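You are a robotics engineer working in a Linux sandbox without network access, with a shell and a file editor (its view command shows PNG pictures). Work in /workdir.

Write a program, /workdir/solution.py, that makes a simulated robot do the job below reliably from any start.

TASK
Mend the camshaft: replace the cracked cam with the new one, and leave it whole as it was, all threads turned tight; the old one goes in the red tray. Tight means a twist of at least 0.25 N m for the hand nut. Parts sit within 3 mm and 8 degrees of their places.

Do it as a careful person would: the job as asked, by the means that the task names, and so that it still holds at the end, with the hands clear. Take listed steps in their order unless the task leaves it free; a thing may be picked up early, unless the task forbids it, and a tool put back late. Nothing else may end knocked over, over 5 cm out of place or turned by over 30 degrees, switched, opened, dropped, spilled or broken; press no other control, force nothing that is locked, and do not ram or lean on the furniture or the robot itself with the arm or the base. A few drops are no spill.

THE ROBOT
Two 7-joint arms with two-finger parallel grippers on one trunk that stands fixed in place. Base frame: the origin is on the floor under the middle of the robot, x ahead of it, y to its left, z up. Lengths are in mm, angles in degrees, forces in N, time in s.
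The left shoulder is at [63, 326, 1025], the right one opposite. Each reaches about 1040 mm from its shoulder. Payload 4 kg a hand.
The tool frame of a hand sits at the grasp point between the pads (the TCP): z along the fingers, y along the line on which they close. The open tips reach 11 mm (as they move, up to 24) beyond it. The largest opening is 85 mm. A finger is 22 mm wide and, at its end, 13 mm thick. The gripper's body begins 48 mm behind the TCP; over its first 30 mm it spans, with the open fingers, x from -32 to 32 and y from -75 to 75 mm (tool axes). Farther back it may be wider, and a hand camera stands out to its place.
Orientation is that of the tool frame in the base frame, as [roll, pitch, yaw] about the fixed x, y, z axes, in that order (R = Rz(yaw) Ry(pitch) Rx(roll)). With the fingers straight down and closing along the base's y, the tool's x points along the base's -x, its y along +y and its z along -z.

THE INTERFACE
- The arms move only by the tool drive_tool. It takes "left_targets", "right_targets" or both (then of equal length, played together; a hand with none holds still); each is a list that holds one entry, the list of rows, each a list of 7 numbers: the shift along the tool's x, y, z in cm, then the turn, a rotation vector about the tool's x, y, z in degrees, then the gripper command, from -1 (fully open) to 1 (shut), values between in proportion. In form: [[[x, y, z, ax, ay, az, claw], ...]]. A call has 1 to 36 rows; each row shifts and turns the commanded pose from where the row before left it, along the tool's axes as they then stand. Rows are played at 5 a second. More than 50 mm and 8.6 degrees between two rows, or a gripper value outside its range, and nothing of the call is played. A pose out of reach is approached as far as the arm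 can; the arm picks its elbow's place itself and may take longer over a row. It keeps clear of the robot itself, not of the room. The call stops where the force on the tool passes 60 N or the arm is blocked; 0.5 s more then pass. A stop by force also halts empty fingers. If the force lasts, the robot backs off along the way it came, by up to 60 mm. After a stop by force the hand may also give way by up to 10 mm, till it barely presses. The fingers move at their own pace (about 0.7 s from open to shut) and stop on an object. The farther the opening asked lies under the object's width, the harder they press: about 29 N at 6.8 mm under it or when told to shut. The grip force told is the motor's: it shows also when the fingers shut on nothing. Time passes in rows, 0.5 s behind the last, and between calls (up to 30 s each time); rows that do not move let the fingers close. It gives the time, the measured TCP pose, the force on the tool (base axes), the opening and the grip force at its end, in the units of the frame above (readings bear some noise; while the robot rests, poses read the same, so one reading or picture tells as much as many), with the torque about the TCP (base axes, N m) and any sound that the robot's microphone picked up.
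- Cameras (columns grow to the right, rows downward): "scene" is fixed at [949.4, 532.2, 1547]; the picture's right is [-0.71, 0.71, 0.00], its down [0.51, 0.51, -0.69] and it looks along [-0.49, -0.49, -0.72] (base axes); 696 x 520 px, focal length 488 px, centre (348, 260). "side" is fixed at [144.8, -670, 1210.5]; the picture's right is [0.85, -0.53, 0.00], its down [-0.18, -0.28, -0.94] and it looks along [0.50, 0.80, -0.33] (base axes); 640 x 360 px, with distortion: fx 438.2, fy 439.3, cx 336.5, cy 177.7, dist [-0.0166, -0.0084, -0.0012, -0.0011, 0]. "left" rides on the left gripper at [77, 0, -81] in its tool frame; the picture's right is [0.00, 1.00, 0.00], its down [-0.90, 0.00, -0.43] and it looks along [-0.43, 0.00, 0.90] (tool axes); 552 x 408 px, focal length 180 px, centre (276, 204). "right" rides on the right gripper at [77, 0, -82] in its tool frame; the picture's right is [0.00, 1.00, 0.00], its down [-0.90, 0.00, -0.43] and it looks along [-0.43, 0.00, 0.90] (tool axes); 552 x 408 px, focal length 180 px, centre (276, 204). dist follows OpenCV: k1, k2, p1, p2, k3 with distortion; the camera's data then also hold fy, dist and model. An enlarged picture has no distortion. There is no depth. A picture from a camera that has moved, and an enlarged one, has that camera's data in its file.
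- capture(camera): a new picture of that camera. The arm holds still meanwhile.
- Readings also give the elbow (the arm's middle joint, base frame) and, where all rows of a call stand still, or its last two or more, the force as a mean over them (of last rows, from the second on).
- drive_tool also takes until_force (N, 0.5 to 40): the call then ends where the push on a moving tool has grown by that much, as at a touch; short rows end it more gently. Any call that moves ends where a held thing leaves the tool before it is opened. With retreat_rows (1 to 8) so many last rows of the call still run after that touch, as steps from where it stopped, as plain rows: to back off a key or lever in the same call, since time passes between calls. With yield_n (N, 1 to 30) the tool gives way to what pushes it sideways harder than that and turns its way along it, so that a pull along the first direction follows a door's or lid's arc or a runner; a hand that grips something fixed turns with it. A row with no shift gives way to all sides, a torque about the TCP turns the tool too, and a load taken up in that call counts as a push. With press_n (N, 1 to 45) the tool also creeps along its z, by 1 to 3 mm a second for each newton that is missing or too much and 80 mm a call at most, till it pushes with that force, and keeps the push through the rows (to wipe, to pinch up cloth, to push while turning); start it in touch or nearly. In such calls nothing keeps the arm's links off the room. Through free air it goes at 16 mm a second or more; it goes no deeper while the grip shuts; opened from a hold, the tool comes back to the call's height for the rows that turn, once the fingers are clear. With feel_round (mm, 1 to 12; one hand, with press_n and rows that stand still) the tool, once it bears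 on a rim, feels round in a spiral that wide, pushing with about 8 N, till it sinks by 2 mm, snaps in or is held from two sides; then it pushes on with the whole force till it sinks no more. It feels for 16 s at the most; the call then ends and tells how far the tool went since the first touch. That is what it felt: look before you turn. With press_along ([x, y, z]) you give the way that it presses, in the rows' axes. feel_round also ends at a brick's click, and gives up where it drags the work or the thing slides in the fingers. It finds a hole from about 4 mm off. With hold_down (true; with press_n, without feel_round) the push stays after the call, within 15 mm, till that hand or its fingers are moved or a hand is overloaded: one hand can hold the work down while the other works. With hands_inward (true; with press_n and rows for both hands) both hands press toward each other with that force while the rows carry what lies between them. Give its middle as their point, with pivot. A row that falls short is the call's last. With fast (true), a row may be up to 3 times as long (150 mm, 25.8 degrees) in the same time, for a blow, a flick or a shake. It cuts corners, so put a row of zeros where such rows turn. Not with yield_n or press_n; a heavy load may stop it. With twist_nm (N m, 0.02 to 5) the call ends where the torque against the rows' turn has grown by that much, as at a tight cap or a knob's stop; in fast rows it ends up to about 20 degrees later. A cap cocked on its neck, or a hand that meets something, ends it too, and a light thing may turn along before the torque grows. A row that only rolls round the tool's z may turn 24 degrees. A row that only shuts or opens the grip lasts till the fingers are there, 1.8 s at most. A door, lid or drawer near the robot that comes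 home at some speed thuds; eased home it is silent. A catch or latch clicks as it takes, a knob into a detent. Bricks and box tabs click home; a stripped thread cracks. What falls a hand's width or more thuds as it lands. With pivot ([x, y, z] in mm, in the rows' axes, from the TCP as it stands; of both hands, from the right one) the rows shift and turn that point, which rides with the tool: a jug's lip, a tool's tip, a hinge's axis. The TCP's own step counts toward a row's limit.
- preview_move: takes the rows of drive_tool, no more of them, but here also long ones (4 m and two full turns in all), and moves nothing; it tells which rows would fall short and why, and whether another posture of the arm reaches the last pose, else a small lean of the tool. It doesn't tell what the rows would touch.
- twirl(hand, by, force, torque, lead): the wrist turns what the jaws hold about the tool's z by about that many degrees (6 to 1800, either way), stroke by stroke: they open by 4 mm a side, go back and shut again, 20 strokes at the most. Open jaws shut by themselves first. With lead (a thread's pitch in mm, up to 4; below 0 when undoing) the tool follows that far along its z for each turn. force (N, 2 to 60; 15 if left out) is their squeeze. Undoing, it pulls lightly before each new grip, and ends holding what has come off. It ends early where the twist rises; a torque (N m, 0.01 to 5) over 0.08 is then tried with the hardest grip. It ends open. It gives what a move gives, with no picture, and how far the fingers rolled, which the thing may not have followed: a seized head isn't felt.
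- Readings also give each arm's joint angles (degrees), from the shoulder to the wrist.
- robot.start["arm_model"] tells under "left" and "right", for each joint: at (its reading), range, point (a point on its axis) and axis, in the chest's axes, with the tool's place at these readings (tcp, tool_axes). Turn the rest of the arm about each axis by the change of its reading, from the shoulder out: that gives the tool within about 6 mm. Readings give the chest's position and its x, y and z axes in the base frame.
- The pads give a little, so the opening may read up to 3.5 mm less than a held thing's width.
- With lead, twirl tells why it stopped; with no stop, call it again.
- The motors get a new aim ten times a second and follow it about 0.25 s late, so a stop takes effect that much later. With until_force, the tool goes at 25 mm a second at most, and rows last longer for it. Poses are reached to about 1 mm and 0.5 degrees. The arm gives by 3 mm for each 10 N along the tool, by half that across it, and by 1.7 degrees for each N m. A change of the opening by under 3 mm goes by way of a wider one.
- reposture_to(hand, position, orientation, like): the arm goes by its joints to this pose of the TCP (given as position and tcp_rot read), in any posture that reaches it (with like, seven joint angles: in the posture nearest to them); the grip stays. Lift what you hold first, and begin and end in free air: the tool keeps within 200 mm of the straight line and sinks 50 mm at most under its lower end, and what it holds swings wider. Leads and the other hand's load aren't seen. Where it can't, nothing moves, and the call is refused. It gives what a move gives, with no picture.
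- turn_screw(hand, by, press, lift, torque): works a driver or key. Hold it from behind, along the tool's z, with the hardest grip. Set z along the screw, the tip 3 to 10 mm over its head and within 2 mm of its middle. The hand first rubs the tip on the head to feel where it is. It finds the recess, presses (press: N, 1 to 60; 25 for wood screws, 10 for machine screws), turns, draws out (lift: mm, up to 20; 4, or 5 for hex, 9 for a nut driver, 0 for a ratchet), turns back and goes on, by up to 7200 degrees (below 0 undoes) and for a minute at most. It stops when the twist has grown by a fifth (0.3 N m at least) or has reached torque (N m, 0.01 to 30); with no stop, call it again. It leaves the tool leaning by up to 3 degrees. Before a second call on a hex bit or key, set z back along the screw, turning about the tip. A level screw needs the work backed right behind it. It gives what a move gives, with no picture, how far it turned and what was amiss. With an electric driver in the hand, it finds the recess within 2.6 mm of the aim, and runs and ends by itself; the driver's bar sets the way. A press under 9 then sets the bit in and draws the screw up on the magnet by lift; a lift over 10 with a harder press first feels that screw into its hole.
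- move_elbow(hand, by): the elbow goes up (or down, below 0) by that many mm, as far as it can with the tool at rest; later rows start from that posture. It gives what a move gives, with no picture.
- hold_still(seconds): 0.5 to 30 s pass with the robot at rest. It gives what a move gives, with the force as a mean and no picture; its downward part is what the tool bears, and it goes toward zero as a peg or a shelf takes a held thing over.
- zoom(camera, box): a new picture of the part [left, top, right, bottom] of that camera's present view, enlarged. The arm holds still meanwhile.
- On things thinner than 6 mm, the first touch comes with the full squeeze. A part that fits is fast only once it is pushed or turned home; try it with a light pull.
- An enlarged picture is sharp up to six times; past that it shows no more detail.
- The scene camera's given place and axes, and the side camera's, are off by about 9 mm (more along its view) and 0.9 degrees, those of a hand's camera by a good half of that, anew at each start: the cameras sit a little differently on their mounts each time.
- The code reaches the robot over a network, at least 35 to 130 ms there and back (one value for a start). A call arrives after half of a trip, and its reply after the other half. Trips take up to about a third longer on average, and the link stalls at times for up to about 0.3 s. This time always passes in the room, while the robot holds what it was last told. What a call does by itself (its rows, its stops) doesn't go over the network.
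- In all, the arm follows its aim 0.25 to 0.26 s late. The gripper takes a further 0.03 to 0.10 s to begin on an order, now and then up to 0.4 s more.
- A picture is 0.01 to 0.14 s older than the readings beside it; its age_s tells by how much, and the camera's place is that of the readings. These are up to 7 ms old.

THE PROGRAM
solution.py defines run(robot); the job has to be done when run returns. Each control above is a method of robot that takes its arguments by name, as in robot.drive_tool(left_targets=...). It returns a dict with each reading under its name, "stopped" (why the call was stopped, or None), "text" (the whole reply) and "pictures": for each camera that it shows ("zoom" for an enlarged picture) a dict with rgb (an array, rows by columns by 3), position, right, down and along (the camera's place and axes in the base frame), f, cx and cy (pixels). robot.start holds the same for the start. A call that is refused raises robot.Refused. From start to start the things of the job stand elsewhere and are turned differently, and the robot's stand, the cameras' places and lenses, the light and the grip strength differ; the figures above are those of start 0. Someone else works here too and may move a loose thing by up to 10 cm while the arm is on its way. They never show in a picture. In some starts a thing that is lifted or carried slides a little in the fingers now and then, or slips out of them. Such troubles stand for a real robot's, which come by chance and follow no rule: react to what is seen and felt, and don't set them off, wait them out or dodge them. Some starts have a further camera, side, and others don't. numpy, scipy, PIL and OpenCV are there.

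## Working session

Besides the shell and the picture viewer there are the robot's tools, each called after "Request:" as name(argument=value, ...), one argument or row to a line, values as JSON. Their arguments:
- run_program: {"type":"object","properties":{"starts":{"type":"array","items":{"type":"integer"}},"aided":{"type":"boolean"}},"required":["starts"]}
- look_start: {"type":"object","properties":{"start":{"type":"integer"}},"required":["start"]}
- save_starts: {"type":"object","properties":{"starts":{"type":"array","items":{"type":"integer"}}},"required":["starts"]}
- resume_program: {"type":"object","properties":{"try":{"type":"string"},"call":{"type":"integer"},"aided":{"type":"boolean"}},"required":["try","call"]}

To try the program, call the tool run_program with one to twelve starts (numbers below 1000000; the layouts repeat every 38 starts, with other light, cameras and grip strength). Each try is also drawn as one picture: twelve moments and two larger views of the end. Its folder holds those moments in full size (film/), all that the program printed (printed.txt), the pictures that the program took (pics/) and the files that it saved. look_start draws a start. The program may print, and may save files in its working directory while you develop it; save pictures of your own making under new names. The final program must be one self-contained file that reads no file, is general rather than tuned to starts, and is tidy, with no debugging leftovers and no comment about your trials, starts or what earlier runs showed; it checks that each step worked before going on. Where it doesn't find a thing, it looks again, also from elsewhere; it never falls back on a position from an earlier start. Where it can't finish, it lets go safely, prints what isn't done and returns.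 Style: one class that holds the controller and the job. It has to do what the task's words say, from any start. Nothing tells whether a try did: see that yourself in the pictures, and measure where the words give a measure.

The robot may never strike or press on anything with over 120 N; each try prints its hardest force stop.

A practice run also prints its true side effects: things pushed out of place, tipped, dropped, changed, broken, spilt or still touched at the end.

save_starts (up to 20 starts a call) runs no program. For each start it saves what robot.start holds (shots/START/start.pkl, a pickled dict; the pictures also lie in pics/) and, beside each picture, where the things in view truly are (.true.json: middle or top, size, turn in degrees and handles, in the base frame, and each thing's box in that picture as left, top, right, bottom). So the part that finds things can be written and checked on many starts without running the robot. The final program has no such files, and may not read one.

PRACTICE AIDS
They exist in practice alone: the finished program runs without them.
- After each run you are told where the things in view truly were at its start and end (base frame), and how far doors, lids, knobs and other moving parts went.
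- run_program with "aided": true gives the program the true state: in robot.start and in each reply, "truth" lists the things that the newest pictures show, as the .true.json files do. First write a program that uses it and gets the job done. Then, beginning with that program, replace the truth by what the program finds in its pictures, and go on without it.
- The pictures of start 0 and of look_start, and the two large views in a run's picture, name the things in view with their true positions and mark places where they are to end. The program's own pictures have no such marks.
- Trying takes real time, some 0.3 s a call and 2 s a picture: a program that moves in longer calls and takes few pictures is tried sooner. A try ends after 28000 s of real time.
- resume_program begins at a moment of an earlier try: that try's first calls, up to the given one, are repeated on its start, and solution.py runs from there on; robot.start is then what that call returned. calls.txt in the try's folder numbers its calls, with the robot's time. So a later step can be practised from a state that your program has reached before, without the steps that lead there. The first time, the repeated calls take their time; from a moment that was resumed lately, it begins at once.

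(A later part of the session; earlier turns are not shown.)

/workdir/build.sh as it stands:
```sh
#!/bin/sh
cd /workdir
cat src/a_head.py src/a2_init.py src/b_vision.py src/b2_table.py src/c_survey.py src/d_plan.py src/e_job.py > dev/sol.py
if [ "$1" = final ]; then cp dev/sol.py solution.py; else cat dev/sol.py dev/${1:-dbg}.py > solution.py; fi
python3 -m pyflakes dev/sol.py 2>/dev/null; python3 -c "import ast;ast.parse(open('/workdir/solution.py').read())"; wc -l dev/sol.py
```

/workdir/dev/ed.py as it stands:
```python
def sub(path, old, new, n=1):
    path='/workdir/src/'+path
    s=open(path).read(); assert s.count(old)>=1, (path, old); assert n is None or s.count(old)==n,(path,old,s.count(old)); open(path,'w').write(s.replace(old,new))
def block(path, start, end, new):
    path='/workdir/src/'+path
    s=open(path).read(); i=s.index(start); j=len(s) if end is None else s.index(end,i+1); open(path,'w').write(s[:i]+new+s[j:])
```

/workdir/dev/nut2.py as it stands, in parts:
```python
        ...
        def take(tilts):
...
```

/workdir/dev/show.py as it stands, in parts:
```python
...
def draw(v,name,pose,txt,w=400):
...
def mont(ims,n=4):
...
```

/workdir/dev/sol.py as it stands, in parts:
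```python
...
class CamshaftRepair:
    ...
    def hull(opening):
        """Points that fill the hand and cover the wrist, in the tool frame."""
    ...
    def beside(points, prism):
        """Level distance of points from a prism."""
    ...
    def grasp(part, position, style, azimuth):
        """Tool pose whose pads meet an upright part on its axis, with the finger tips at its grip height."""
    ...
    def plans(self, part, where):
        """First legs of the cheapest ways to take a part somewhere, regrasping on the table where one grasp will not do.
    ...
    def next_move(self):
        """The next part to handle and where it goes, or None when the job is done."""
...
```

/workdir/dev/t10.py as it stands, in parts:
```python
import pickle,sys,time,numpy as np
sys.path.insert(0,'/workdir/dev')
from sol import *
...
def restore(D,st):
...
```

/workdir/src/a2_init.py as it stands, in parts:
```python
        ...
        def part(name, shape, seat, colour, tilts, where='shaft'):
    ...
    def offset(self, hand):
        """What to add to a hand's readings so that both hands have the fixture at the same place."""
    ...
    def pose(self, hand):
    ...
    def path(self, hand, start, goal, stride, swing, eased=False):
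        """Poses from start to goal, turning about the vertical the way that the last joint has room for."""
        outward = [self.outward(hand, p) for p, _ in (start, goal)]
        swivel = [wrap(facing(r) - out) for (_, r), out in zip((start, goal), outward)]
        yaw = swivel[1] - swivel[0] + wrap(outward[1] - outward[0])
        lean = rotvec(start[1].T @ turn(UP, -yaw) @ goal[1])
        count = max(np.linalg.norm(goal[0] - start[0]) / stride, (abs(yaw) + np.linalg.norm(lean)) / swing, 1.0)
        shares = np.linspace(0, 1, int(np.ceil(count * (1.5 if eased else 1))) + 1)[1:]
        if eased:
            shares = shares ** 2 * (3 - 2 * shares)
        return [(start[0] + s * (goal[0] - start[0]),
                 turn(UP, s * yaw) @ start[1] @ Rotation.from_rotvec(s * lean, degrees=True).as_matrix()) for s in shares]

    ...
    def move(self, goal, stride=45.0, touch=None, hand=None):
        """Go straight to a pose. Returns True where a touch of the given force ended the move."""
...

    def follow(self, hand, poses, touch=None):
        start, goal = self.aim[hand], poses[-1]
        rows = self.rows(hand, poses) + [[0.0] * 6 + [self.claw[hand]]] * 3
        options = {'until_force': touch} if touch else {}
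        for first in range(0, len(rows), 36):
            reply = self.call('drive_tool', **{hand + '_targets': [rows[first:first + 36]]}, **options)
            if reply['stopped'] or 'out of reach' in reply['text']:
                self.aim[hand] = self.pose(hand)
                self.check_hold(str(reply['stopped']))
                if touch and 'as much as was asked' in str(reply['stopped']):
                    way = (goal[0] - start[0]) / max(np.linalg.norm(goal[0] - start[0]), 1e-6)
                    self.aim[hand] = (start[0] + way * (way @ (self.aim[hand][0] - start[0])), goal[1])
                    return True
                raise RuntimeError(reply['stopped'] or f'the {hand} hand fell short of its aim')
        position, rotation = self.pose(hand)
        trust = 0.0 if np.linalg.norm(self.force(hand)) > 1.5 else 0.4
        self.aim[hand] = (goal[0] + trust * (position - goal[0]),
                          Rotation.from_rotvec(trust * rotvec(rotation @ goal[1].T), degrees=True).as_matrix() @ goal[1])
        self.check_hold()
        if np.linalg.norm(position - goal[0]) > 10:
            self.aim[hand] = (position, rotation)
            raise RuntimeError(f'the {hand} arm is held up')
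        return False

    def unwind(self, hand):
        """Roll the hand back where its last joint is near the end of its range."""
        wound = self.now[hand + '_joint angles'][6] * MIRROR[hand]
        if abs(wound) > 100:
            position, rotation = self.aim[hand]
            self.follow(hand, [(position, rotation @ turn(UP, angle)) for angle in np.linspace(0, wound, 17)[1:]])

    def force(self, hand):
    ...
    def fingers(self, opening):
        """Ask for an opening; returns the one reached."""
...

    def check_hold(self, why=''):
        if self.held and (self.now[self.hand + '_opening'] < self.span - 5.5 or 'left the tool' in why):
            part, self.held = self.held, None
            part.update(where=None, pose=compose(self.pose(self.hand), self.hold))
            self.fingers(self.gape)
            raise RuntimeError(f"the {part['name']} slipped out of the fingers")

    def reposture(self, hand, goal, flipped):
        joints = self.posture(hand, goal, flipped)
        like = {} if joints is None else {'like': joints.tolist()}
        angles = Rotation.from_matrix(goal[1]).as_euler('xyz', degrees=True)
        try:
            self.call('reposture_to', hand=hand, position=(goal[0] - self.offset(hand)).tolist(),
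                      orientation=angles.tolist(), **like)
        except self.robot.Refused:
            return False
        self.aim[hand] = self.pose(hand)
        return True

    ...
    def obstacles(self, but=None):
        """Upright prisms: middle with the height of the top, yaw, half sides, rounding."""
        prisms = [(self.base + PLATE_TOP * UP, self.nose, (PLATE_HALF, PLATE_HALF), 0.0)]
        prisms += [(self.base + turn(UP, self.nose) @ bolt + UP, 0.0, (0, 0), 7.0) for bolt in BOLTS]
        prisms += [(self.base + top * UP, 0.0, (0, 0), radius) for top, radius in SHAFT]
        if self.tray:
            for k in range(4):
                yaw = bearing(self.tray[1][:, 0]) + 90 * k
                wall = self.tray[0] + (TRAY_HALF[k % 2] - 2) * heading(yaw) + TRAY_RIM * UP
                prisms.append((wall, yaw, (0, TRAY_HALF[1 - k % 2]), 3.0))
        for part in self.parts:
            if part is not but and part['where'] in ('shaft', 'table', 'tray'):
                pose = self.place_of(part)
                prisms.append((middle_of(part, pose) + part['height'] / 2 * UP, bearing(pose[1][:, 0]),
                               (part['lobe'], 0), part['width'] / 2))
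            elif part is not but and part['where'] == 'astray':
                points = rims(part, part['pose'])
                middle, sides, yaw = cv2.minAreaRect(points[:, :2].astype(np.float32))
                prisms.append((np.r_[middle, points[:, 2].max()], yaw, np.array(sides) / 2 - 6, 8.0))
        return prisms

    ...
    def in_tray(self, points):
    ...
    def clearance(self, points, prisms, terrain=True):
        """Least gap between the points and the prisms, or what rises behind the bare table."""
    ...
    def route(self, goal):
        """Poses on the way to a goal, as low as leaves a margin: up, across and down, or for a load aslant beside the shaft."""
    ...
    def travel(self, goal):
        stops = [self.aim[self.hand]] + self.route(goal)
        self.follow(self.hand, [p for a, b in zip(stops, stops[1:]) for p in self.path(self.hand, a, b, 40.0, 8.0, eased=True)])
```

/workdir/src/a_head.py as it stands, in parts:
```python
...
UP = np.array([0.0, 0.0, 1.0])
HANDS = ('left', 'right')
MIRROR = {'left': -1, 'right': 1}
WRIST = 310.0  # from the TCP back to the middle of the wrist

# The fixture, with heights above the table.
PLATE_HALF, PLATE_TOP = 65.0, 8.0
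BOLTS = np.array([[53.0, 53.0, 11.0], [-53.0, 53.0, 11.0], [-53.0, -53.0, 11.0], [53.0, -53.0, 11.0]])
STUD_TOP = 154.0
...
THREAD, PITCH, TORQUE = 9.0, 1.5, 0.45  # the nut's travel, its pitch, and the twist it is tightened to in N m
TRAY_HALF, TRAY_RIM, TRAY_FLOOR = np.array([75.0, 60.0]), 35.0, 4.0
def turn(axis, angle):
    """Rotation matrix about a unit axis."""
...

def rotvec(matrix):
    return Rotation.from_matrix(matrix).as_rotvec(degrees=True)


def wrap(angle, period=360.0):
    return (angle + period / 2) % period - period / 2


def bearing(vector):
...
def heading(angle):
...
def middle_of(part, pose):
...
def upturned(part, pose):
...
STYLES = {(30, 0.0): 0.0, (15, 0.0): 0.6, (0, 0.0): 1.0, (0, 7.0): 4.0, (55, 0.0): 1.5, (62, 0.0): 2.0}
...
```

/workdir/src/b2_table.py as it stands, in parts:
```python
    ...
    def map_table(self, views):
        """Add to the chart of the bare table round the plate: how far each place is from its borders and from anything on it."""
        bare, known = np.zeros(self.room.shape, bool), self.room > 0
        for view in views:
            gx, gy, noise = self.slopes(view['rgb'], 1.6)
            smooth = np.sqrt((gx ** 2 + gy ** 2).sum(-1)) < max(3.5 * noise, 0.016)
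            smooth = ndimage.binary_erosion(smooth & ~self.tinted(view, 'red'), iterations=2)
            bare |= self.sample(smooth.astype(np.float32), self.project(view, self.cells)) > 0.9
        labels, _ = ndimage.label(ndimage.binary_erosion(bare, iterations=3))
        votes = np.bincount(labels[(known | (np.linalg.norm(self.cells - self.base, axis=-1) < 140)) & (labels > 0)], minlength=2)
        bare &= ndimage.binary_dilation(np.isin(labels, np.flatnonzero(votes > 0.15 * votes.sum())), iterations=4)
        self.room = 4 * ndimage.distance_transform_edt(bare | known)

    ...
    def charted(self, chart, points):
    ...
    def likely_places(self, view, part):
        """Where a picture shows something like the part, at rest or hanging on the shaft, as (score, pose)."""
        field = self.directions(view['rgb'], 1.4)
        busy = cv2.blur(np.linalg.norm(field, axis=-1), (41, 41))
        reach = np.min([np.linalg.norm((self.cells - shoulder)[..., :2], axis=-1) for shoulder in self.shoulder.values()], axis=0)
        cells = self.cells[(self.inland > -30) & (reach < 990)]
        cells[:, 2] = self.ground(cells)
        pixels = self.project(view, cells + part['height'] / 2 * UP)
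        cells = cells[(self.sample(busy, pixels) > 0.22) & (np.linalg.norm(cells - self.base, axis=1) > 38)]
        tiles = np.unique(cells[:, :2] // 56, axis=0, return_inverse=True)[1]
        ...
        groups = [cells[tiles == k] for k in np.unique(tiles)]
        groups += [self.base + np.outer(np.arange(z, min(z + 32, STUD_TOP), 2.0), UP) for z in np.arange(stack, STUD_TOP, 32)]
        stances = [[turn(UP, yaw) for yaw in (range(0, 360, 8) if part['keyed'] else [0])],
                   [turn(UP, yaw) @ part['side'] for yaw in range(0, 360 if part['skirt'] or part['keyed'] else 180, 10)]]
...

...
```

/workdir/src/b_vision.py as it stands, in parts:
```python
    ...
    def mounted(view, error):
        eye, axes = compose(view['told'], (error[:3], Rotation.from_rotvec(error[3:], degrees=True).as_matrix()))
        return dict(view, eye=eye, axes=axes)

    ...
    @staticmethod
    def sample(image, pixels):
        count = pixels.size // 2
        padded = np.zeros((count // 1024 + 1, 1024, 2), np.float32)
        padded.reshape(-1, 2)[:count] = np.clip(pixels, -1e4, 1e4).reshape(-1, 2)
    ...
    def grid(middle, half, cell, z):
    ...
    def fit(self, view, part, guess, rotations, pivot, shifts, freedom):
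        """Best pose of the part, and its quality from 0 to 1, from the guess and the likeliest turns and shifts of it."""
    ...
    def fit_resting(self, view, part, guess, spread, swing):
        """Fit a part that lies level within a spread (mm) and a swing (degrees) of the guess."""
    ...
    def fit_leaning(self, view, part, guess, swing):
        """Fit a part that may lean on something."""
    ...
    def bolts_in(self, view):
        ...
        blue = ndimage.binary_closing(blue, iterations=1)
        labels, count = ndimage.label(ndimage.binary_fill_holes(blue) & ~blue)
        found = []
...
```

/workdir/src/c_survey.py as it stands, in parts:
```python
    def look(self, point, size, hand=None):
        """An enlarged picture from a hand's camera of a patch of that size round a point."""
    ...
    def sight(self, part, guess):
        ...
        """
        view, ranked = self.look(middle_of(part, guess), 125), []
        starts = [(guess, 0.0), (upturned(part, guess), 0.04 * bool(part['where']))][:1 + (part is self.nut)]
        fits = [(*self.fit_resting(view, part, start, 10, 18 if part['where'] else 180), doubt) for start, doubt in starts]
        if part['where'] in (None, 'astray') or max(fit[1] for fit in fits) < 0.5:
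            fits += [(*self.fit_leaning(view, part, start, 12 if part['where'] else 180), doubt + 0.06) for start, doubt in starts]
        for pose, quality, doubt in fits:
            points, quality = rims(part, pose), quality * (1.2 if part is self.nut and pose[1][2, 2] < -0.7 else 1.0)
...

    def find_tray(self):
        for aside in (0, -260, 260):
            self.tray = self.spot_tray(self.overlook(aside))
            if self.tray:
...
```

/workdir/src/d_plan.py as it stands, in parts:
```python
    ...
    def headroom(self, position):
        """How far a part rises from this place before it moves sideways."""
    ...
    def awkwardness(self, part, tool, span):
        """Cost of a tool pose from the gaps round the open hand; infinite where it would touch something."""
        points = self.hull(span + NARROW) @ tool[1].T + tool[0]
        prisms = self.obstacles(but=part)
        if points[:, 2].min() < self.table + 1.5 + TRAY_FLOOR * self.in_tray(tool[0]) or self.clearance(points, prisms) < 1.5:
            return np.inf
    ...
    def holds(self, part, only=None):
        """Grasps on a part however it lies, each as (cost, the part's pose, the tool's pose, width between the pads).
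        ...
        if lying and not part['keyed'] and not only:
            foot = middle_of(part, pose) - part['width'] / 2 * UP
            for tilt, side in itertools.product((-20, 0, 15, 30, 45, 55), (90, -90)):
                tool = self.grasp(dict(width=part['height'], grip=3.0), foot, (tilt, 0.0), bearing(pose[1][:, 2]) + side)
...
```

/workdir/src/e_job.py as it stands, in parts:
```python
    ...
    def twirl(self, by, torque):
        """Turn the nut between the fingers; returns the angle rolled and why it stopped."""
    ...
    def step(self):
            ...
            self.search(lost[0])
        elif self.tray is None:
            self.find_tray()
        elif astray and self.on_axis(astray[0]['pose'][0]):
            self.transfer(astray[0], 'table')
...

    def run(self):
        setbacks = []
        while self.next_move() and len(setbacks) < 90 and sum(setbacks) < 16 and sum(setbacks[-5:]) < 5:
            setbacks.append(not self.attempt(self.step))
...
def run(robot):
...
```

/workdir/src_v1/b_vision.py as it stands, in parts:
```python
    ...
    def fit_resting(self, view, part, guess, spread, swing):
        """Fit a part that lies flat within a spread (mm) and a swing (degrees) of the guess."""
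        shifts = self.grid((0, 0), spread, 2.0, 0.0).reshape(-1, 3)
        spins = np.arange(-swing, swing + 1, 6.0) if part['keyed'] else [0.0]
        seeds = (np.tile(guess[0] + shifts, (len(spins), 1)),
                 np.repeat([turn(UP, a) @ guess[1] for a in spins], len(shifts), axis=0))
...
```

View /workdir/runs/024_start114/film.png

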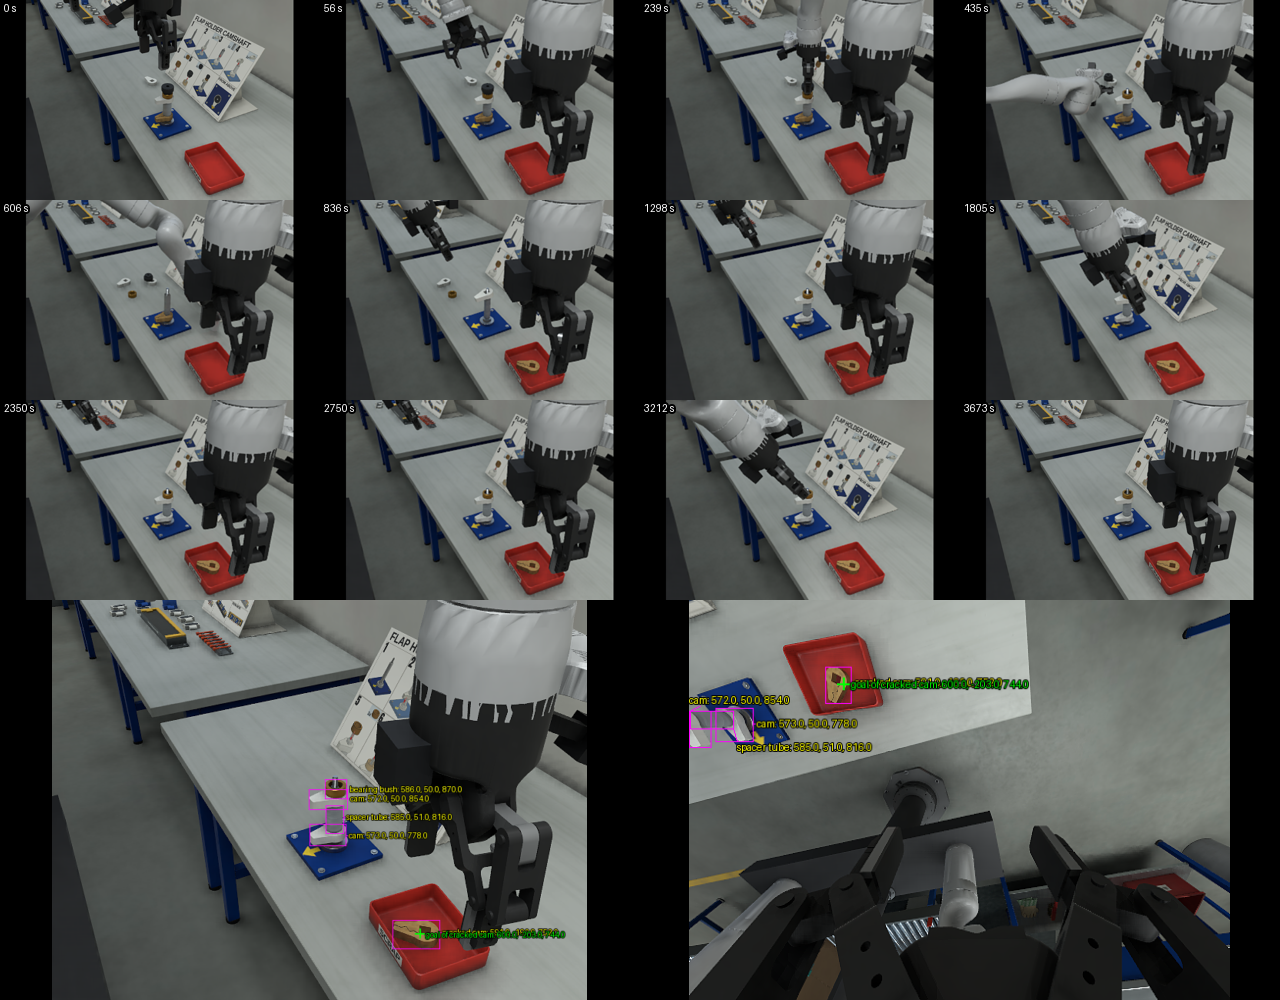

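```bash
cd /workdir && ./build.sh final && awk 'length>120 {print FILENAME": "FNR": "$0}' src/*.py | cut -c1-200; python3 - <<'E'
import ast,re
s=open('/workdir/solution.py').read(); t=ast.parse(s)
names=[n.name for n in ast.walk(t) if isinstance(n,ast.FunctionDef)]+[x.id for n in t.body if isinstance(n,ast.Assign) for tg in n.targets for x in ast.walk(tg) if isinstance(x,ast.Name)]
print('unused',[n for n in names if len(re.findall(r'\b'+n+r'\b',s))<2])
for f in ast.walk(t):
    if isinstance(f,ast.FunctionDef):
        st={x.id for x in ast.walk(f) if isinstance(x,ast.Name) and isinstance(x.ctx,ast.Store)}|{a.arg for a in f.args.args}
        ld={x.id for x in ast.walk(f) if isinstance(x,ast.Name) and isinstance(x.ctx,ast.Load)}
        if st-ld-{'_'}: print(f.name,st-ld-{'_'})
print('no doc',[f.name for f in ast.walk(t) if isinstance(f,ast.FunctionDef) and not ast.get_docstring(f) and f.end_lineno-f.lineno>4])
E
```

```text
1506 dev/sol.py
src/a2_init.py: 74:         low, high = np.array(self.arms[hand]['range']).T + np.array([[8, 8, 8, 16, 8, 6, 10], [-8, -8, -8, -5, -8, -6, -10]])
src/a2_init.py: 107:                  turn(UP, s * yaw) @ start[1] @ Rotation.from_rotvec(s * lean, degrees=True).as_matrix()) for s in shares]
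src/a2_init.py: 141:                           Rotation.from_rotvec(trust * rotvec(rotation @ goal[1].T), degrees=True).as_matrix() @ goal[1])
src/a2_init.py: 258:         return self.tray is not None and (np.abs((points - self.tray[0]) @ self.tray[1])[..., :2] < TRAY_HALF - 8).all(-1)
src/a2_init.py: 294:         """Poses on the way to a goal, as low as leaves a margin: up, across and down, or for a load aslant beside the shaft."""
src/a2_init.py: 317:         self.follow(self.hand, [p for a, b in zip(stops, stops[1:]) for p in self.path(self.hand, a, b, 40.0, 8.0, eased=True)])
src/b2_table.py: 21:         """Add to the chart of the bare table round the plate: how far each place is from its borders and from anything on it."""
src/b2_table.py: 29:         votes = np.bincount(labels[(known | (np.linalg.norm(self.cells - self.base, axis=-1) < 140)) & (labels > 0)], minlength=2)
src/b2_table.py: 48:         reach = np.min([np.linalg.norm((self.cells - shoulder)[..., :2], axis=-1) for shoulder in self.shoulder.values()], axis=0)
src/b2_table.py: 56:         groups += [self.base + np.outer(np.arange(z, min(z + 32, STUD_TOP), 2.0), UP) for z in np.arange(stack, STUD_TOP, 32)]
src/b2_table.py: 58:                    [turn(UP, yaw) @ part['side'] for yaw in range(0, 360 if part['skirt'] or part['keyed'] else 180, 10)]]
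src/b2_table.py: 64:             score = np.array([self.agreement(view, field, part, resting(part, r, middle), spots - middle) for r in rotations])
src/b2_table.py: 78:             points = pose[0] + np.outer(np.linspace(part['skirt'] + 2, part['height'] - 2, 9), pose[1][:, 2]) + part['width'] / 2 * UP
src/b_vision.py: 6:         view = dict(camera=camera, rgb=picture['rgb'], f=picture['f'], told=(picture['position'] + self.offset(camera), axes),
src/b_vision.py: 83:         lines = [(part['face'] * rim + top, rim_way, flank | over), (bore + top, bore_way, over), (bore, bore_way, lit | under),
src/b_vision.py: 137:             quality = float(np.sqrt(abs(np.linalg.det(support * normals.T @ normals) / np.linalg.det(normals.T @ normals))))
src/b_vision.py: 150:         """How well a picture's edges follow the part's, with all directions weighed evenly, for each shift of a pose."""
src/b_vision.py: 160:         """Best pose of the part, and its quality from 0 to 1, from the guess and the likeliest turns and shifts of it."""
src/b_vision.py: 182:         return self.fit(view, part, guess, spins, middle_of(part, guess), self.grid((0, 0), spread, 2.0, 0.0).reshape(-1, 3),
src/b_vision.py: 189:         return self.fit(view, part, guess, [lean @ turn(UP, a) for lean in leans for a in spins], middle_of(part, guess),
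src/b_vision.py: 197:         shifts = np.array([ahead * np.cross(closing, UP) - down * UP for ahead in range(-12, 13, 2) for down in range(-4, 13, 2)])
src/b_vision.py: 231:             here, right, below = (self.on_plane(view, pixel + d, self.table + BOLTS[0, 2]) for d in ((0, 0), (1, 0), (0, 1)))
src/c_survey.py: 68:             a, b = min(pairs, key=lambda pair: np.abs(np.linalg.norm(spots - sum(pair) / 2, axis=1) - 75).clip(0, 15).sum())
src/c_survey.py: 133:         fits = [(*self.fit_resting(view, part, start, 10, 18 if part['where'] else 180), doubt) for start, doubt in starts]
src/c_survey.py: 135:             fits += [(*self.fit_leaning(view, part, start, 12 if part['where'] else 180), doubt + 0.06) for start, doubt in starts]
src/c_survey.py: 146:         gaps = [(middle - self.place_of(p)[0] - p['height'] / 2 * UP, p['height']) for p in self.parts if p is not part and p['where']]
src/c_survey.py: 173:         found = sorted((entry for view in views for entry in self.likely_places(view, part)), key=lambda entry: -entry[0])
src/d_plan.py: 21:         along = np.column_stack([np.sin(lean) * np.cos(angles), np.sin(lean) * np.sin(angles), -np.cos(lean) + 0 * angles])
src/d_plan.py: 22:         reach = np.linalg.norm(position + (30 + self.headroom(position)) * UP - 330 * along - self.shoulder[hand], axis=1)
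src/d_plan.py: 47:         costs = np.linalg.norm(cells - self.base, axis=1) / 90 + np.maximum(110 - self.charted(self.inland, cells), 0) / 35
src/d_plan.py: 57:         """First legs of the cheapest ways to take a part somewhere, regrasping on the table where one grasp will not do.
src/d_plan.py: 76:         holding = (np.array([4 + STYLES[s] + 0.8 * (h != self.hand) + 1.5 * (f != (s[0] > 45)) for h, f, s in manners])[:, None]
src/d_plan.py: 86:                 to_go = np.minimum(final, np.where((kinds == 'table')[:, None], take.min((1, 2)) + tolls[:, None], np.inf))
src/d_plan.py: 112:         if points[:, 2].min() < self.table + 1.5 + TRAY_FLOOR * self.in_tray(tool[0]) or self.clearance(points, prisms) < 1.5:
src/d_plan.py: 128:         The steep and the endwise grasps on a lying part cost more, since it has to be laid down and taken anew after them.
src/d_plan.py: 140:         for (end, frame), tilt, higher, (along, deeper, azimuth) in itertools.product(ends, only or tilts, (0.0, 5.0), sides):
src/d_plan.py: 148:                 tool = self.grasp(dict(width=part['height'], grip=3.0), foot, (tilt, 0.0), bearing(pose[1][:, 2]) + side)
src/d_plan.py: 156:         grasps = [(cost + 3 * abs(tool[1][2, 1]) + self.repeats(part, tool) + self.awkwardness(part, tool, span), end, tool, span)
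src/d_plan.py: 166:         grasps = [(self.awkwardness(part, tool, span), tool) for _, _, tool, span in self.holds(dict(part, pose=pose), (55, 65))
src/e_job.py: 65:         top = middle_of(part, pose)[2] + max(part['height'] * abs(pose[1][2, 2]), part['width'] * np.hypot(*pose[1][2, :2])) / 2
src/e_job.py: 117:                 self.move((self.aim[hand][0] + away * heading(bearing(outward)), self.aim[hand][1]), stride=4.0, touch=8)
src/e_job.py: 177:         """Unscrew the nut from this grasp, till it is free in the fingers. One that is loose or binds is turned in a little first."""
src/e_job.py: 181:             rolled, why = self.twirl(360, TORQUE / 2) if inward else self.twirl(-720, breakaway if turned < 180 else TORQUE)
unused ['__init__']
bolts_in {'count'}
no doc ['__init__', 'follow', 'check_hold', 'reposture', 'sample', 'find_tray', 'report', 'run']
```

```bash
cd /workdir && cp -r src src_v2 && cat > /tmp/e6.py <<'E'
import sys; sys.path.insert(0,'/workdir/dev')
from ed import *
A,B,T,C,P,J,H='a2_init.py','b_vision.py','b2_table.py','c_survey.py','d_plan.py','e_job.py','a_head.py'
sub(H,'''def rotvec(matrix):
    return Rotation.from_matrix(matrix).as_rotvec(degrees=True)
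''','''def rotvec(matrix):
    return Rotation.from_matrix(matrix).as_rotvec(degrees=True)


def from_rotvec(vector):
    return Rotation.from_rotvec(vector, degrees=True).as_matrix()
''')
sub(H,'''WRIST = 310.0  # from the TCP back to the middle of the wrist
''','''WRIST = 310.0  # from the TCP back to the middle of the wrist
JOINT_MARGINS = np.array([[8, 8, 8, 16, 8, 6, 10], [-8, -8, -8, -5, -8, -6, -10]])
''')
sub(A,"np.array(self.arms[hand]['range']).T + np.array([[8, 8, 8, 16, 8, 6, 10], [-8, -8, -8, -5, -8, -6, -10]])","np.array(self.arms[hand]['range']).T + JOINT_MARGINS")
sub(A,'''        return [(start[0] + s * (goal[0] - start[0]),
                 turn(UP, s * yaw) @ start[1] @ Rotation.from_rotvec(s * lean, degrees=True).as_matrix()) for s in shares]''',
'''        return [(start[0] + s * (goal[0] - start[0]), turn(UP, s * yaw) @ start[1] @ from_rotvec(s * lean))
                for s in shares]''')
sub(A,'Rotation.from_rotvec(trust * rotvec(rotation @ goal[1].T), degrees=True).as_matrix() @ goal[1])','from_rotvec(trust * rotvec(rotation @ goal[1].T)) @ goal[1])')
sub(B,'Rotation.from_rotvec(error[3:], degrees=True).as_matrix()','from_rotvec(error[3:])')
sub(A,'''        return self.tray is not None and (np.abs((points - self.tray[0]) @ self.tray[1])[..., :2] < TRAY_HALF - 8).all(-1)''',
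'''        if self.tray is None:
            return False
        return (np.abs((points - self.tray[0]) @ self.tray[1])[..., :2] < TRAY_HALF - 8).all(-1)''')
sub(A,'"""Poses on the way to a goal, as low as leaves a margin: up, across and down, or for a load aslant beside the shaft."""','"""Poses on a low, clear way to a goal: up, across and down or, with a load, aslant beside the shaft."""')
sub(A,'''        stops = [self.aim[self.hand]] + self.route(goal)
        self.follow(self.hand, [p for a, b in zip(stops, stops[1:]) for p in self.path(self.hand, a, b, 40.0, 8.0, eased=True)])''',
'''        hand, stops = self.hand, [self.aim[self.hand]] + self.route(goal)
        self.follow(hand, [p for a, b in zip(stops, stops[1:]) for p in self.path(hand, a, b, 40.0, 8.0, eased=True)])''')
sub(A,'''    def follow(self, hand, poses, touch=None):
''','''    def follow(self, hand, poses, touch=None):
        """Drive through the poses and check that the hand arrives. Returns True where a touch ended the move."""
''')
sub(A,'''    def check_hold(self, why=''):
''','''    def check_hold(self, why=''):
        """Make sure that a held part is still between the fingers."""
''')
sub(A,'''    def reposture(self, hand, goal, flipped):
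''','''    def reposture(self, hand, goal, flipped):
        """Go to a pose by the joints; returns whether the arm could."""
''')
sub(T,'"""Add to the chart of the bare table round the plate: how far each place is from its borders and from anything on it."""','"""Add to the chart of the bare table: how far each place is from its borders and from anything on it."""')
sub(T,'''        votes = np.bincount(labels[(known | (np.linalg.norm(self.cells - self.base, axis=-1) < 140)) & (labels > 0)], minlength=2)
''','''        known_table = known | (np.linalg.norm(self.cells - self.base, axis=-1) < 140)
        votes = np.bincount(labels[known_table & (labels > 0)], minlength=2)
''')
sub(T,'''np.min([np.linalg.norm((self.cells - shoulder)[..., :2], axis=-1) for shoulder in self.shoulder.values()], axis=0)''','''np.min([np.linalg.norm((self.cells - self.shoulder[h])[..., :2], axis=-1) for h in HANDS], axis=0)''')
sub(T,'''STUD_TOP), 2.0), UP) for z in np.arange(stack, STUD_TOP, 32)]''','''STUD_TOP), 2.0), UP)
                   for z in np.arange(stack, STUD_TOP, 32)]''')
sub(T,'''        stances = [[turn''','''        period = 360 if part['skirt'] or part['keyed'] else 180
        stances = [[turn''')
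sub(T,"range(0, 360 if part['skirt'] or part['keyed'] else 180, 10)","range(0, period, 10)")
sub(T,"spots - middle) for r in rotations])","spots - middle)\n                              for r in rotations])")
sub(T,'''            points = pose[0] + np.outer(np.linspace(part['skirt'] + 2, part['height'] - 2, 9), pose[1][:, 2]) + part['width'] / 2 * UP
''','''            lengths = np.linspace(part['skirt'] + 2, part['height'] - 2, 9)
            points = pose[0] + np.outer(lengths, pose[1][:, 2]) + part['width'] / 2 * UP
''')
sub(B,'''f=picture['f'], told=(picture['position'] + self.offset(camera), axes),
                    centre=np.array([picture['cx'], picture['cy']]) - 0.5)''','''f=picture['f'],
                    centre=np.array([picture['cx'], picture['cy']]) - 0.5,
                    told=(picture['position'] + self.offset(camera), axes))''')
sub(B,'''(bore + top, bore_way, over), (bore, bore_way, lit | under),
''','''(bore + top, bore_way, over),
                 (bore, bore_way, lit | under),
''')
sub(B,'''            quality = float(np.sqrt(abs(np.linalg.det(support * normals.T @ normals) / np.linalg.det(normals.T @ normals))))
''','''            share = np.linalg.det(support * normals.T @ normals) / np.linalg.det(normals.T @ normals)
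            quality = float(np.sqrt(abs(share)))
''')
sub(B,'''"""How well a picture's edges follow the part's, with all directions weighed evenly, for each shift of a pose."""''','''"""How well a picture's edges follow the part's, all directions weighed evenly, for each shift of a pose."""''')
sub(B,'''"""Best pose of the part, and its quality from 0 to 1, from the guess and the likeliest turns and shifts of it."""''','''"""Best pose of the part, and its quality from 0 to 1, from the guess and its likeliest turns and shifts."""''')
sub(B,'''middle_of(part, guess), self.grid((0, 0), spread, 2.0, 0.0).reshape(-1, 3),
                        np.diag''','''middle_of(part, guess),
                        self.grid((0, 0), spread, 2.0, 0.0).reshape(-1, 3), np.diag''')
sub(B,'''        return self.fit(view, part, guess, [lean @ turn(UP, a) for lean in leans for a in spins], middle_of(part, guess),
''','''        rotations = [lean @ turn(UP, a) for lean in leans for a in spins]
        return self.fit(view, part, guess, rotations, middle_of(part, guess),
''')
sub(B,"- down * UP for ahead","- down * UP\n                           for ahead")
sub(B,"self.table + BOLTS[0, 2]) for d in ((0, 0)","self.table + BOLTS[0, 2])\n                                  for d in ((0, 0)")
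sub(B,"labels, count = ndimage.label","labels, _ = ndimage.label")
sub(B,'''    def sample(image, pixels):
''','''    def sample(image, pixels):
        """Values of an image at these pixels."""
''')
sub(C,'''            a, b = min(pairs, key=lambda pair: np.abs(np.linalg.norm(spots - sum(pair) / 2, axis=1) - 75).clip(0, 15).sum())
''','''            misfits = [np.abs(np.linalg.norm(spots - (a + b) / 2, axis=1) - 75).clip(0, 15).sum() for a, b in pairs]
            a, b = pairs[np.argmin(misfits)]
''')
sub(C,'''        view, ranked = self.look(middle_of(part, guess), 125), []
        starts = [(guess, 0.0), (upturned(part, guess), 0.04 * bool(part['where']))][:1 + (part is self.nut)]
        fits = [(*self.fit_resting(view, part, start, 10, 18 if part['where'] else 180), doubt) for start, doubt in starts]
        if part['where'] in (None, 'astray') or max(fit[1] for fit in fits) < 0.5:
            fits += [(*self.fit_leaning(view, part, start, 12 if part['where'] else 180), doubt + 0.06) for start, doubt in starts]
''','''        view, known, ranked = self.look(middle_of(part, guess), 125), part['where'] is not None, []
        starts = [(guess, 0.0), (upturned(part, guess), 0.04 * known)][:1 + (part is self.nut)]
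        fits = [(*self.fit_resting(view, part, start, 10, 18 if known else 180), doubt) for start, doubt in starts]
        if part['where'] in (None, 'astray') or max(fit[1] for fit in fits) < 0.5:
            fits += [(*self.fit_leaning(view, part, start, 12 if known else 180), doubt + 0.06)
                     for start, doubt in starts]
''')
sub(C,"p['height']) for p in self.parts if p is not part and p['where']]","p['height'])\n                for p in self.parts if p is not part and p['where']]")
sub(C,'''        found = sorted((entry for view in views for entry in self.likely_places(view, part)), key=lambda entry: -entry[0])
        looked, best, rank = [], None, -np.inf
        for _, guess in found:''','''        found = [entry for view in views for entry in self.likely_places(view, part)]
        looked, best, rank = [], None, -np.inf
        for _, guess in sorted(found, key=lambda entry: -entry[0]):''')
sub(P,'''        along = np.column_stack([np.sin(lean) * np.cos(angles), np.sin(lean) * np.sin(angles), -np.cos(lean) + 0 * angles])
        reach = np.linalg.norm(position + (30 + self.headroom(position)) * UP - 330 * along - self.shoulder[hand], axis=1)
''','''        along = np.sin(lean) * np.column_stack([np.cos(angles), np.sin(angles), 0 * angles]) - np.cos(lean) * UP
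        wrists = position + (30 + self.headroom(position)) * UP - (WRIST + 20) * along
        reach = np.linalg.norm(wrists - self.shoulder[hand], axis=1)
''')
sub(P,'''        costs = np.linalg.norm(cells - self.base, axis=1) / 90 + np.maximum(110 - self.charted(self.inland, cells), 0) / 35
''','''        exposed = np.maximum(110 - self.charted(self.inland, cells), 0)
        costs = np.linalg.norm(cells - self.base, axis=1) / 90 + exposed / 35
''')
sub(P,'"""First legs of the cheapest ways to take a part somewhere, regrasping on the table where one grasp will not do.','"""First legs of the cheapest ways to take a part somewhere, regrasping on the table where need be.')
sub(P,'''        holding = (np.array([4 + STYLES[s] + 0.8 * (h != self.hand) + 1.5 * (f != (s[0] > 45)) for h, f, s in manners])[:, None]
                   + part['keyed'] * (wrap(10 * twists, 180) / 18) ** 2)
''','''        effort = np.array([4 + STYLES[s] + 0.8 * (h != self.hand) + 1.5 * (f != (s[0] > 45)) for h, f, s in manners])
        holding = effort[:, None] + part['keyed'] * (wrap(10 * twists, 180) / 18) ** 2
''')
sub(P,'''                to_go = np.minimum(final, np.where((kinds == 'table')[:, None], take.min((1, 2)) + tolls[:, None], np.inf))
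''','''                to_go = np.minimum(final, take.min((1, 2)) + np.where(kinds == 'table', tolls, np.inf)[:, None])
''')
sub(P,'''        prisms = self.obstacles(but=part)
        if points[:, 2].min() < self.table + 1.5 + TRAY_FLOOR * self.in_tray(tool[0]) or self.clearance(points, prisms) < 1.5:''','''        prisms, floor = self.obstacles(but=part), self.table + TRAY_FLOOR * self.in_tray(tool[0])
        if points[:, 2].min() < floor + 1.5 or self.clearance(points, prisms) < 1.5:''')
sub(P,'The steep and the endwise grasps on a lying part cost more, since it has to be laid down and taken anew after them.','Steep and endwise grasps on a lying part cost more, since it has to be laid down and taken anew after them.')
sub(P,'''        for (end, frame), tilt, higher, (along, deeper, azimuth) in itertools.product(ends, only or tilts, (0.0, 5.0), sides):
''','''        choices = itertools.product(ends, only or tilts, (0.0, 5.0), sides)
        for (end, frame), tilt, higher, (along, deeper, azimuth) in choices:
''')
sub(P,'''            foot = middle_of(part, pose) - part['width'] / 2 * UP
''','''            foot, lengthwise = middle_of(part, pose) - part['width'] / 2 * UP, bearing(pose[1][:, 2])
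''')
sub(P,"bearing(pose[1][:, 2]) + side)","lengthwise + side)")
sub(P,'''self.awkwardness(part, tool, span), end, tool, span)
                  for cost''','''self.awkwardness(part, tool, span),
                   end, tool, span)
                  for cost''')
sub(P,'''tool) for _, _, tool, span in self.holds(dict(part, pose=pose), (55, 65))
''','''tool)
                  for _, _, tool, span in self.holds(dict(part, pose=pose), (55, 65))
''')
sub(J,'''        top = middle_of(part, pose)[2] + max(part['height'] * abs(pose[1][2, 2]), part['width'] * np.hypot(*pose[1][2, :2])) / 2
        clear = max(top, self''','''        tall = max(part['height'] * abs(pose[1][2, 2]), part['width'] * np.hypot(*pose[1][2, :2]))
        clear = max(middle_of(part, pose)[2] + tall / 2, self''')
sub(J,'''                self.move((self.aim[hand][0] + away * heading(bearing(outward)), self.aim[hand][1]), stride=4.0, touch=8)
''','''                position, rotation = self.aim[hand]
                self.move((position + away * heading(bearing(outward)), rotation), stride=4.0, touch=8)
''')
sub(J,'"""Unscrew the nut from this grasp, till it is free in the fingers. One that is loose or binds is turned in a little first."""','"""Unscrew the nut till it is free in the fingers. One that is loose or binds is turned in a little first."""')
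sub(J,'''            rolled, why = self.twirl(360, TORQUE / 2) if inward else self.twirl(-720, breakaway if turned < 180 else TORQUE)
''','''            by, torque = (360, TORQUE / 2) if inward else (-720, breakaway if turned < 180 else TORQUE)
            rolled, why = self.twirl(by, torque)
''')
sub(J,'''    def run(self):
''','''    def run(self):
        """Work till the job is done or setbacks pile up, then let go and take the hands clear."""
''')
sub(C,'''    def find_tray(self):
''','''    def find_tray(self):
        """Look for the red tray from above."""
''',None) if 'def find_tray' in open('/workdir/src/'+C).read() else sub(T,'''    def find_tray(self):
''','''    def find_tray(self):
        """Look for the red tray from above."""
''')
E
python3 /tmp/e6.py && ./build.sh final && awk 'length>120 {print FILENAME": "FNR": "$0}' src/*.py | cut -c1-200; grep -n "#" solution.py | grep -v -- "-----" | cut -c1-170
```

```text
1540 dev/sol.py
src/b_vision.py: 187:                         self.grid((0, 0), spread, 2.0, 0.0).reshape(-1, 3), np.diag([5, 5, 0.5, 0.3, 0.3, 8.0 * turnable]))
18:WRIST = 310.0  # from the TCP back to the middle of the wrist
21:# The fixture, with heights above the table.
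25:SHAFT = ((30.0, 25.0), (132.0, 11.5), (STUD_TOP, 6.0))  # top and radius of its collar, square and stud
26:THREAD, PITCH, TORQUE = 9.0, 1.5, 0.45  # the nut's travel, its pitch, and the twist it is tightened to in N m
139:# width: between the pads; grip: height of the finger tips above the part's foot; lobe: how far its middle lies
140:# off the bore; skirt: height at which its flank begins; face: size of its top face, as a share of the outline;
141:# side: how it is turned when it lies on its side.
148:NUT_HUB = 15.7  # radius of the nut below its skirt
150:# Styles of grasp with their costs: the fingers' lean from the vertical, and how much higher than usual they hold.
152:WIDE, NARROW = 20.0, 12.0  # how much wider than a part the fingers open: as a rule, and in a tight place
175:        # where: 'shaft', 'hand', 'table', 'tray', 'astray' (seen, but lying awkwardly) or None (to be looked for).
```

```bash
cd /workdir && python3 - <<'E'
import sys; sys.path.insert(0,'/workdir/dev')
from ed import *
sub('b_vision.py','''        return self.fit(view, part, guess, spins, middle_of(part, guess),
                        self.grid((0, 0), spread, 2.0, 0.0).reshape(-1, 3), np.diag([5, 5, 0.5, 0.3, 0.3, 8.0 * turnable]))''','''        shifts = self.grid((0, 0), spread, 2.0, 0.0).reshape(-1, 3)
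        return self.fit(view, part, guess, spins, middle_of(part, guess), shifts,
                        np.diag([5, 5, 0.5, 0.3, 0.3, 8.0 * turnable]))''')
E
./build.sh final; grep -n -B3 -A8 " tray (" runs/022_start102/trace.txt | cut -c1-170; grep -n "stop " runs/022_start102/trace.txt | cut -c1-150 | head -30
```

```text
1541 dev/sol.py
4-[58 #32] cal left [585.3  49.6 740.3] -179.9 [ 4.3  2.2 -3.7  0.3 -0.4 -0.2] [193. 189. 178.]
5-[58 #33] engage left False True
6-[66 #37] overlook (0,) 2
7:[66 #37] tray (array([  68., -212.,    0.]), 123)
8-[66 #38] sight new cam None q 0.68 [ 35.9 135.2  -0. ] shift [-0.1 -0.8 -0. ] axis [-0.0, -0.0, 1.0]
9-[66 #38] == transfer hand nut shaft -> table [  0.   0. 138.] -180
10-[66 #39] engage left False True
11-[66 #39] pick hand nut z [0.0, 0.0, -1.0] az -30 42.0
12-[168 #43] twirl -720 left -720.0 None [584.7  50.6 912.1] 62.1 
13-[238 #47] twirl -720 left -720.0 None [584.2  50.6 913.9] 62.1 
14-[307 #51] twirl -720 left -720.0 None [585.1  50.1 916.9] 62.1 
15-[324 #55] twirl -720 left -180.0 it has come off its thread and is still held [583.9  50.  921. ] 42.1 
--
63-[506 #129] slide to 168.0 True [ -1.5   0.7 168. ]
64-[506 #129] picked True 41.8 32.9 [58.5, 38.9, 4.6, 102.6, -90.9, -39.7, 49.6]
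65-[506 #129] lay tray [  59.8 -199.4    4. ] -150 1.0
66:[510 #131] tray (array([  68., -212.,    0.]), 123)
67-[510 #132] fit_held cracked cam q 0.67 shift [ 1.4 -0.6  0. ] rot [-0.  -0.   0.5]
68-[518 #134]   stop stopped in row 18 (right hand): TOUCH [ 636.9 -154.5  765.9] [-0.2, -0.4, -0.9] 41.8 
69-[518 #134] bear_down 4.0 rests at 0.6
70-[521 #137] sight cracked cam tray q 0.73 [  55.6 -196.8    4. ] shift [-4.2  2.6  0. ] axis [-0.0, 0.0, 1.0]
71-[521 #137] == transfer new cam table -> shaft [ 35.9 135.2   0. ] 143
72-[532 #142] reposture_to left None [3.6, 7.9, -1.1, 99.4, -20.6, 48.7, 42.6]
73-[532 #143] engage left False True
74-[532 #143] pick new cam z [0.4, -0.3, -0.87] az -37 42.0
21:[347 #64]   stop stopped in row 12 (left hand): TOUCH [547.5 280.2 769.2] [0.1, -0.5, 0.1] 41.7 
32:[385 #79]   stop stopped in row 12 (left hand): TOUCH [ 544.5 -246.8  767.2] [-0.3, -0.4, 0.4] 35.9 
43:[417 #93]   stop stopped in row 11 (left hand): TOUCH [582.1 373.4 767.6] [0.3, 0.7, 0.1] 41.5 
55:[459 #112]   stop stopped in row 11 (left hand): TOUCH [497.2 182.3 808.2] [0.3, 0.0, -0.3] 29.5 
68:[518 #134]   stop stopped in row 18 (right hand): TOUCH [ 636.9 -154.5  765.9] [-0.2, -0.4, -0.9] 41.8 
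79:[556 #154]   stop stopped in row 12 (left hand): TOUCH [620.8 469.6 766.9] [-0.5, 0.7, 0.1] 41.5 
89:[599 #174]   stop stopped in row 30 (left hand): TOUCH [574.9  51.6 821.1] [-2.7, -0.2, -1.4] 42.0 
94:[611 #182]   stop stopped in row 4 (left hand): TOUCH [574.9  52.3 794. ] [0.1, 0.5, 0.2] 42.0 
104:[658 #202]   stop stopped in row 3 (left hand): TOUCH [581.6  50.7 854.6] [0.6, -1.2, 0.7] 29.6 
113:[690 #217]   stop stopped in row 3 (left hand): TOUCH [580.9  50.5 873.5] [1.0, 0.1, -1.2] 41.6 
122:[722 #232]   stop stopped in row 4 (left hand): TOUCH [583.2  51.6 889.5] [0.4, -0.3, 0.0] 35.7 
131:[750 #247]   stop stopped in row 3 (left hand): TOUCH [585.3  50.2 916.5] [-0.8, -0.2, 1.7] 41.5 
```

```bash
cd /workdir && sed -n '56,63p' runs/022_start102/trace.txt | cut -c1-170; cat > /tmp/c.py <<'E'
import sys; sys.path.insert(0,'/workdir/dev')
from t10 import *
from show import *
D=pickle.load(open('/workdir/runs/022_start102/log.pkl','rb'))
st=[e for e in D['log'] if e[0]=='state' and e[1]<125][-1]; x=restore(D,st[2])
p=next(x.plans(x.cracked,'tray')); print(p[:5],p[5][0]-x.base,p[6])
tool=x.grasp(x.cracked,p[5][0],p[2],p[6]); pts=x.hull(62)@tool[1].T+tool[0]
for pr in x.obstacles(but=x.cracked)[8:12]:
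    d=np.maximum(x.beside(pts,pr),pts[:,2]-pr[0][2]); print(pr[0]-x.base,d.min(),x.hull(62)[d.argmin()],pts[d.argmin()]-x.base)
ims=[draw(e[2],e[3],e[-1][0],str(e[1]),552) for e in D['log'] if e[0] in('held','rest') and e[1] in(132,137)]
ims+=[cv2.resize(e[2][0]['rgb'][...,::-1],ims[0].shape[1::-1]) for e in D['log'] if e[0]=='tray' and e[1]==131]
mont(ims,3)
E
python3 /tmp/c.py
```

```text
[459 #112] bear_down 0.0 rests at -0.3
[464 #115] sight spacer tube table q 0.57 [-82.8 132.   -0. ] shift [ 1.2  0.  -0. ] axis [-0.0, 0.0, 1.0]
[464 #115] == transfer cracked cam shaft -> tray [ 0.  0. 30.] -180
[482 #120] reposture_to right None [59.4, 16.9, 0.1, 106.3, -109.6, -48.2, 74.2]
[482 #121] engage right True True
[482 #121] pick cracked cam z [0.82, 0.0, -0.57] az 0 42.0
[497 #127]   still [-0.1  0.8  0.4]
[506 #129] slide to 168.0 True [ -1.5   0.7 168. ]
('right', True, (55, 0.0), np.float64(0.05086350178916632), 'tray') [  59.8 -199.4    4. ] 30.050863501789166
[  28.2 -150.8   35. ] 3.000924266248055 [ -9. -62. -30.] [  -6.3 -166.    37.8]
[  19.4 -243.6   35. ] 3.531038881506447 [-20. -44. -47.] [ -14.8 -191.7   38.5]
[ 107.8 -273.2   35. ] 10.918099667797103 [  0.  76. -30.] [  67.3 -282.9   45.2]
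[ 116.6 -180.4   35. ] 43.1959221082603 [ 11.  -44.   17.1] [  46.1 -156.6   27.2]
```

View /workdir/dev/m.png

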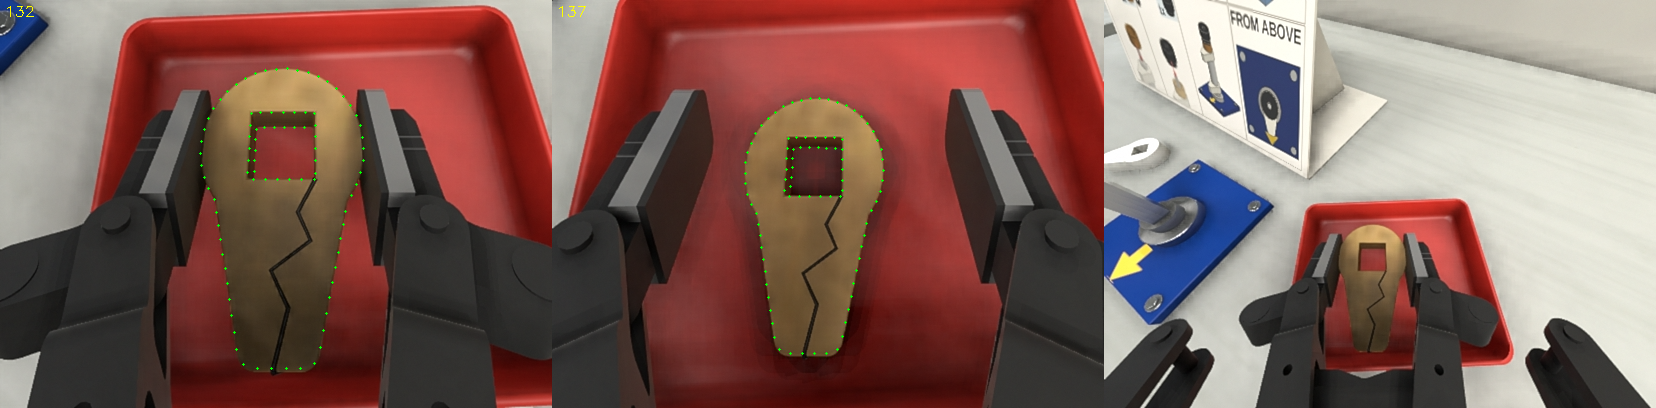

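```bash
cd /workdir && python3 - <<'E'
import sys; sys.path.insert(0,'/workdir/dev')
from ed import *
sub('a2_init.py',"(TRAY_HALF[k % 2] - 2) * heading(yaw)","(TRAY_HALF[k % 2] + 1) * heading(yaw)")
sub('a2_init.py',"(0, TRAY_HALF[1 - k % 2]), 3.0))","(3, TRAY_HALF[1 - k % 2]), 3.0))")
E
./build.sh final; cat > dev/t24.py <<'E'
import sys,pickle,glob,time; sys.path.insert(0,'/workdir/dev')
from t10 import *
from multiprocessing import Pool
def one(run):
    try: D=pickle.load(open(run+'/log.pkl','rb'))
    except Exception: return run,''
    for e in D['log']:
        if e[0]!='state' or e[2]['base'] is None: continue
        x=restore(D,e[2])
        if x.tray is None or x.held or any(p['where'] in(None,'astray') for p in x.parts) or x.next_move()[1]!='tray': continue
        p=next(x.plans(x.cracked,'tray'),None)
        was=[l for l in open(run+'/trace.txt').read().split('transfer cracked cam')[1].split('\n') if '] lay ' in l]
        if not p: return run,'NONE'
        tool=x.grasp(x.cracked,p[5][0],p[2],p[6]); pts=x.hull(62)@tool[1].T+tool[0]
        return run,f"{p[0]} {p[2]} {p[4]} at {((p[5][0]-x.tray[0])@x.tray[1])[0]:.0f} rel {wrap(p[6]-bearing(x.tray[1][:,0]),180):.0f} gap {x.clearance(pts,x.obstacles(but=x.cracked)[8:12],False):.1f} | was {was and was[0].split()[3]}"
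    return run,''
if __name__=='__main__':
    for run,o in Pool(2).imap(one,sorted(r for a in sys.argv[1:] for r in glob.glob('/workdir/runs/'+a))): print(run[-8:],o,flush=True)
E
python3 dev/t24.py '022_*' '023_*'
```

```text
1541 dev/sol.py
start100 right (55, 0.0) table at -41 rel 71 gap 12.7 | was table
start101 left (55, 0.0) table at 460 rel 63 gap 340.0 | was table
start102 left (55, 0.0) table at -117 rel 17 gap 26.4 | was tray
start103 left (55, 0.0) table at 496 rel 80 gap 344.4 | was table
start104 left (55, 0.0) table at 291 rel 78 gap 158.9 | was table
start105 left (55, 0.0) table at 431 rel -79 gap 260.0 | was table
start106 right (55, 0.0) table at 552 rel -51 gap 368.0 | was table
start107 left (55, 0.0) table at 437 rel -51 gap 374.2 | was table
start108 right (55, 0.0) table at 164 rel -60 gap 12.7 | was table
start109 right (55, 0.0) table at 440 rel 6 gap 323.5 | was table
start110 right (55, 0.0) table at 156 rel -68 gap 23.6 | was table
start111 right (55, 0.0) table at 327 rel 3 gap 127.0 | was tray
start112 right (55, 0.0) table at -164 rel -67 gap 37.5 | was table
start113 left (55, 0.0) table at 656 rel -90 gap 497.9 | was table
start114 left (55, 0.0) table at 438 rel 86 gap 282.3 | was table
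start115 right (55, 0.0) table at -165 rel -84 gap 21.7 | was table
start116 right (55, 0.0) table at 441 rel -28 gap 119.6 | was []
start117 right (55, 0.0) table at -131 rel 64 gap 40.8 | was table
start118 left (55, 0.0) table at 551 rel 45 gap 441.0 | was table
start119 left (55, 0.0) table at 170 rel 44 gap 71.3 | was table
```

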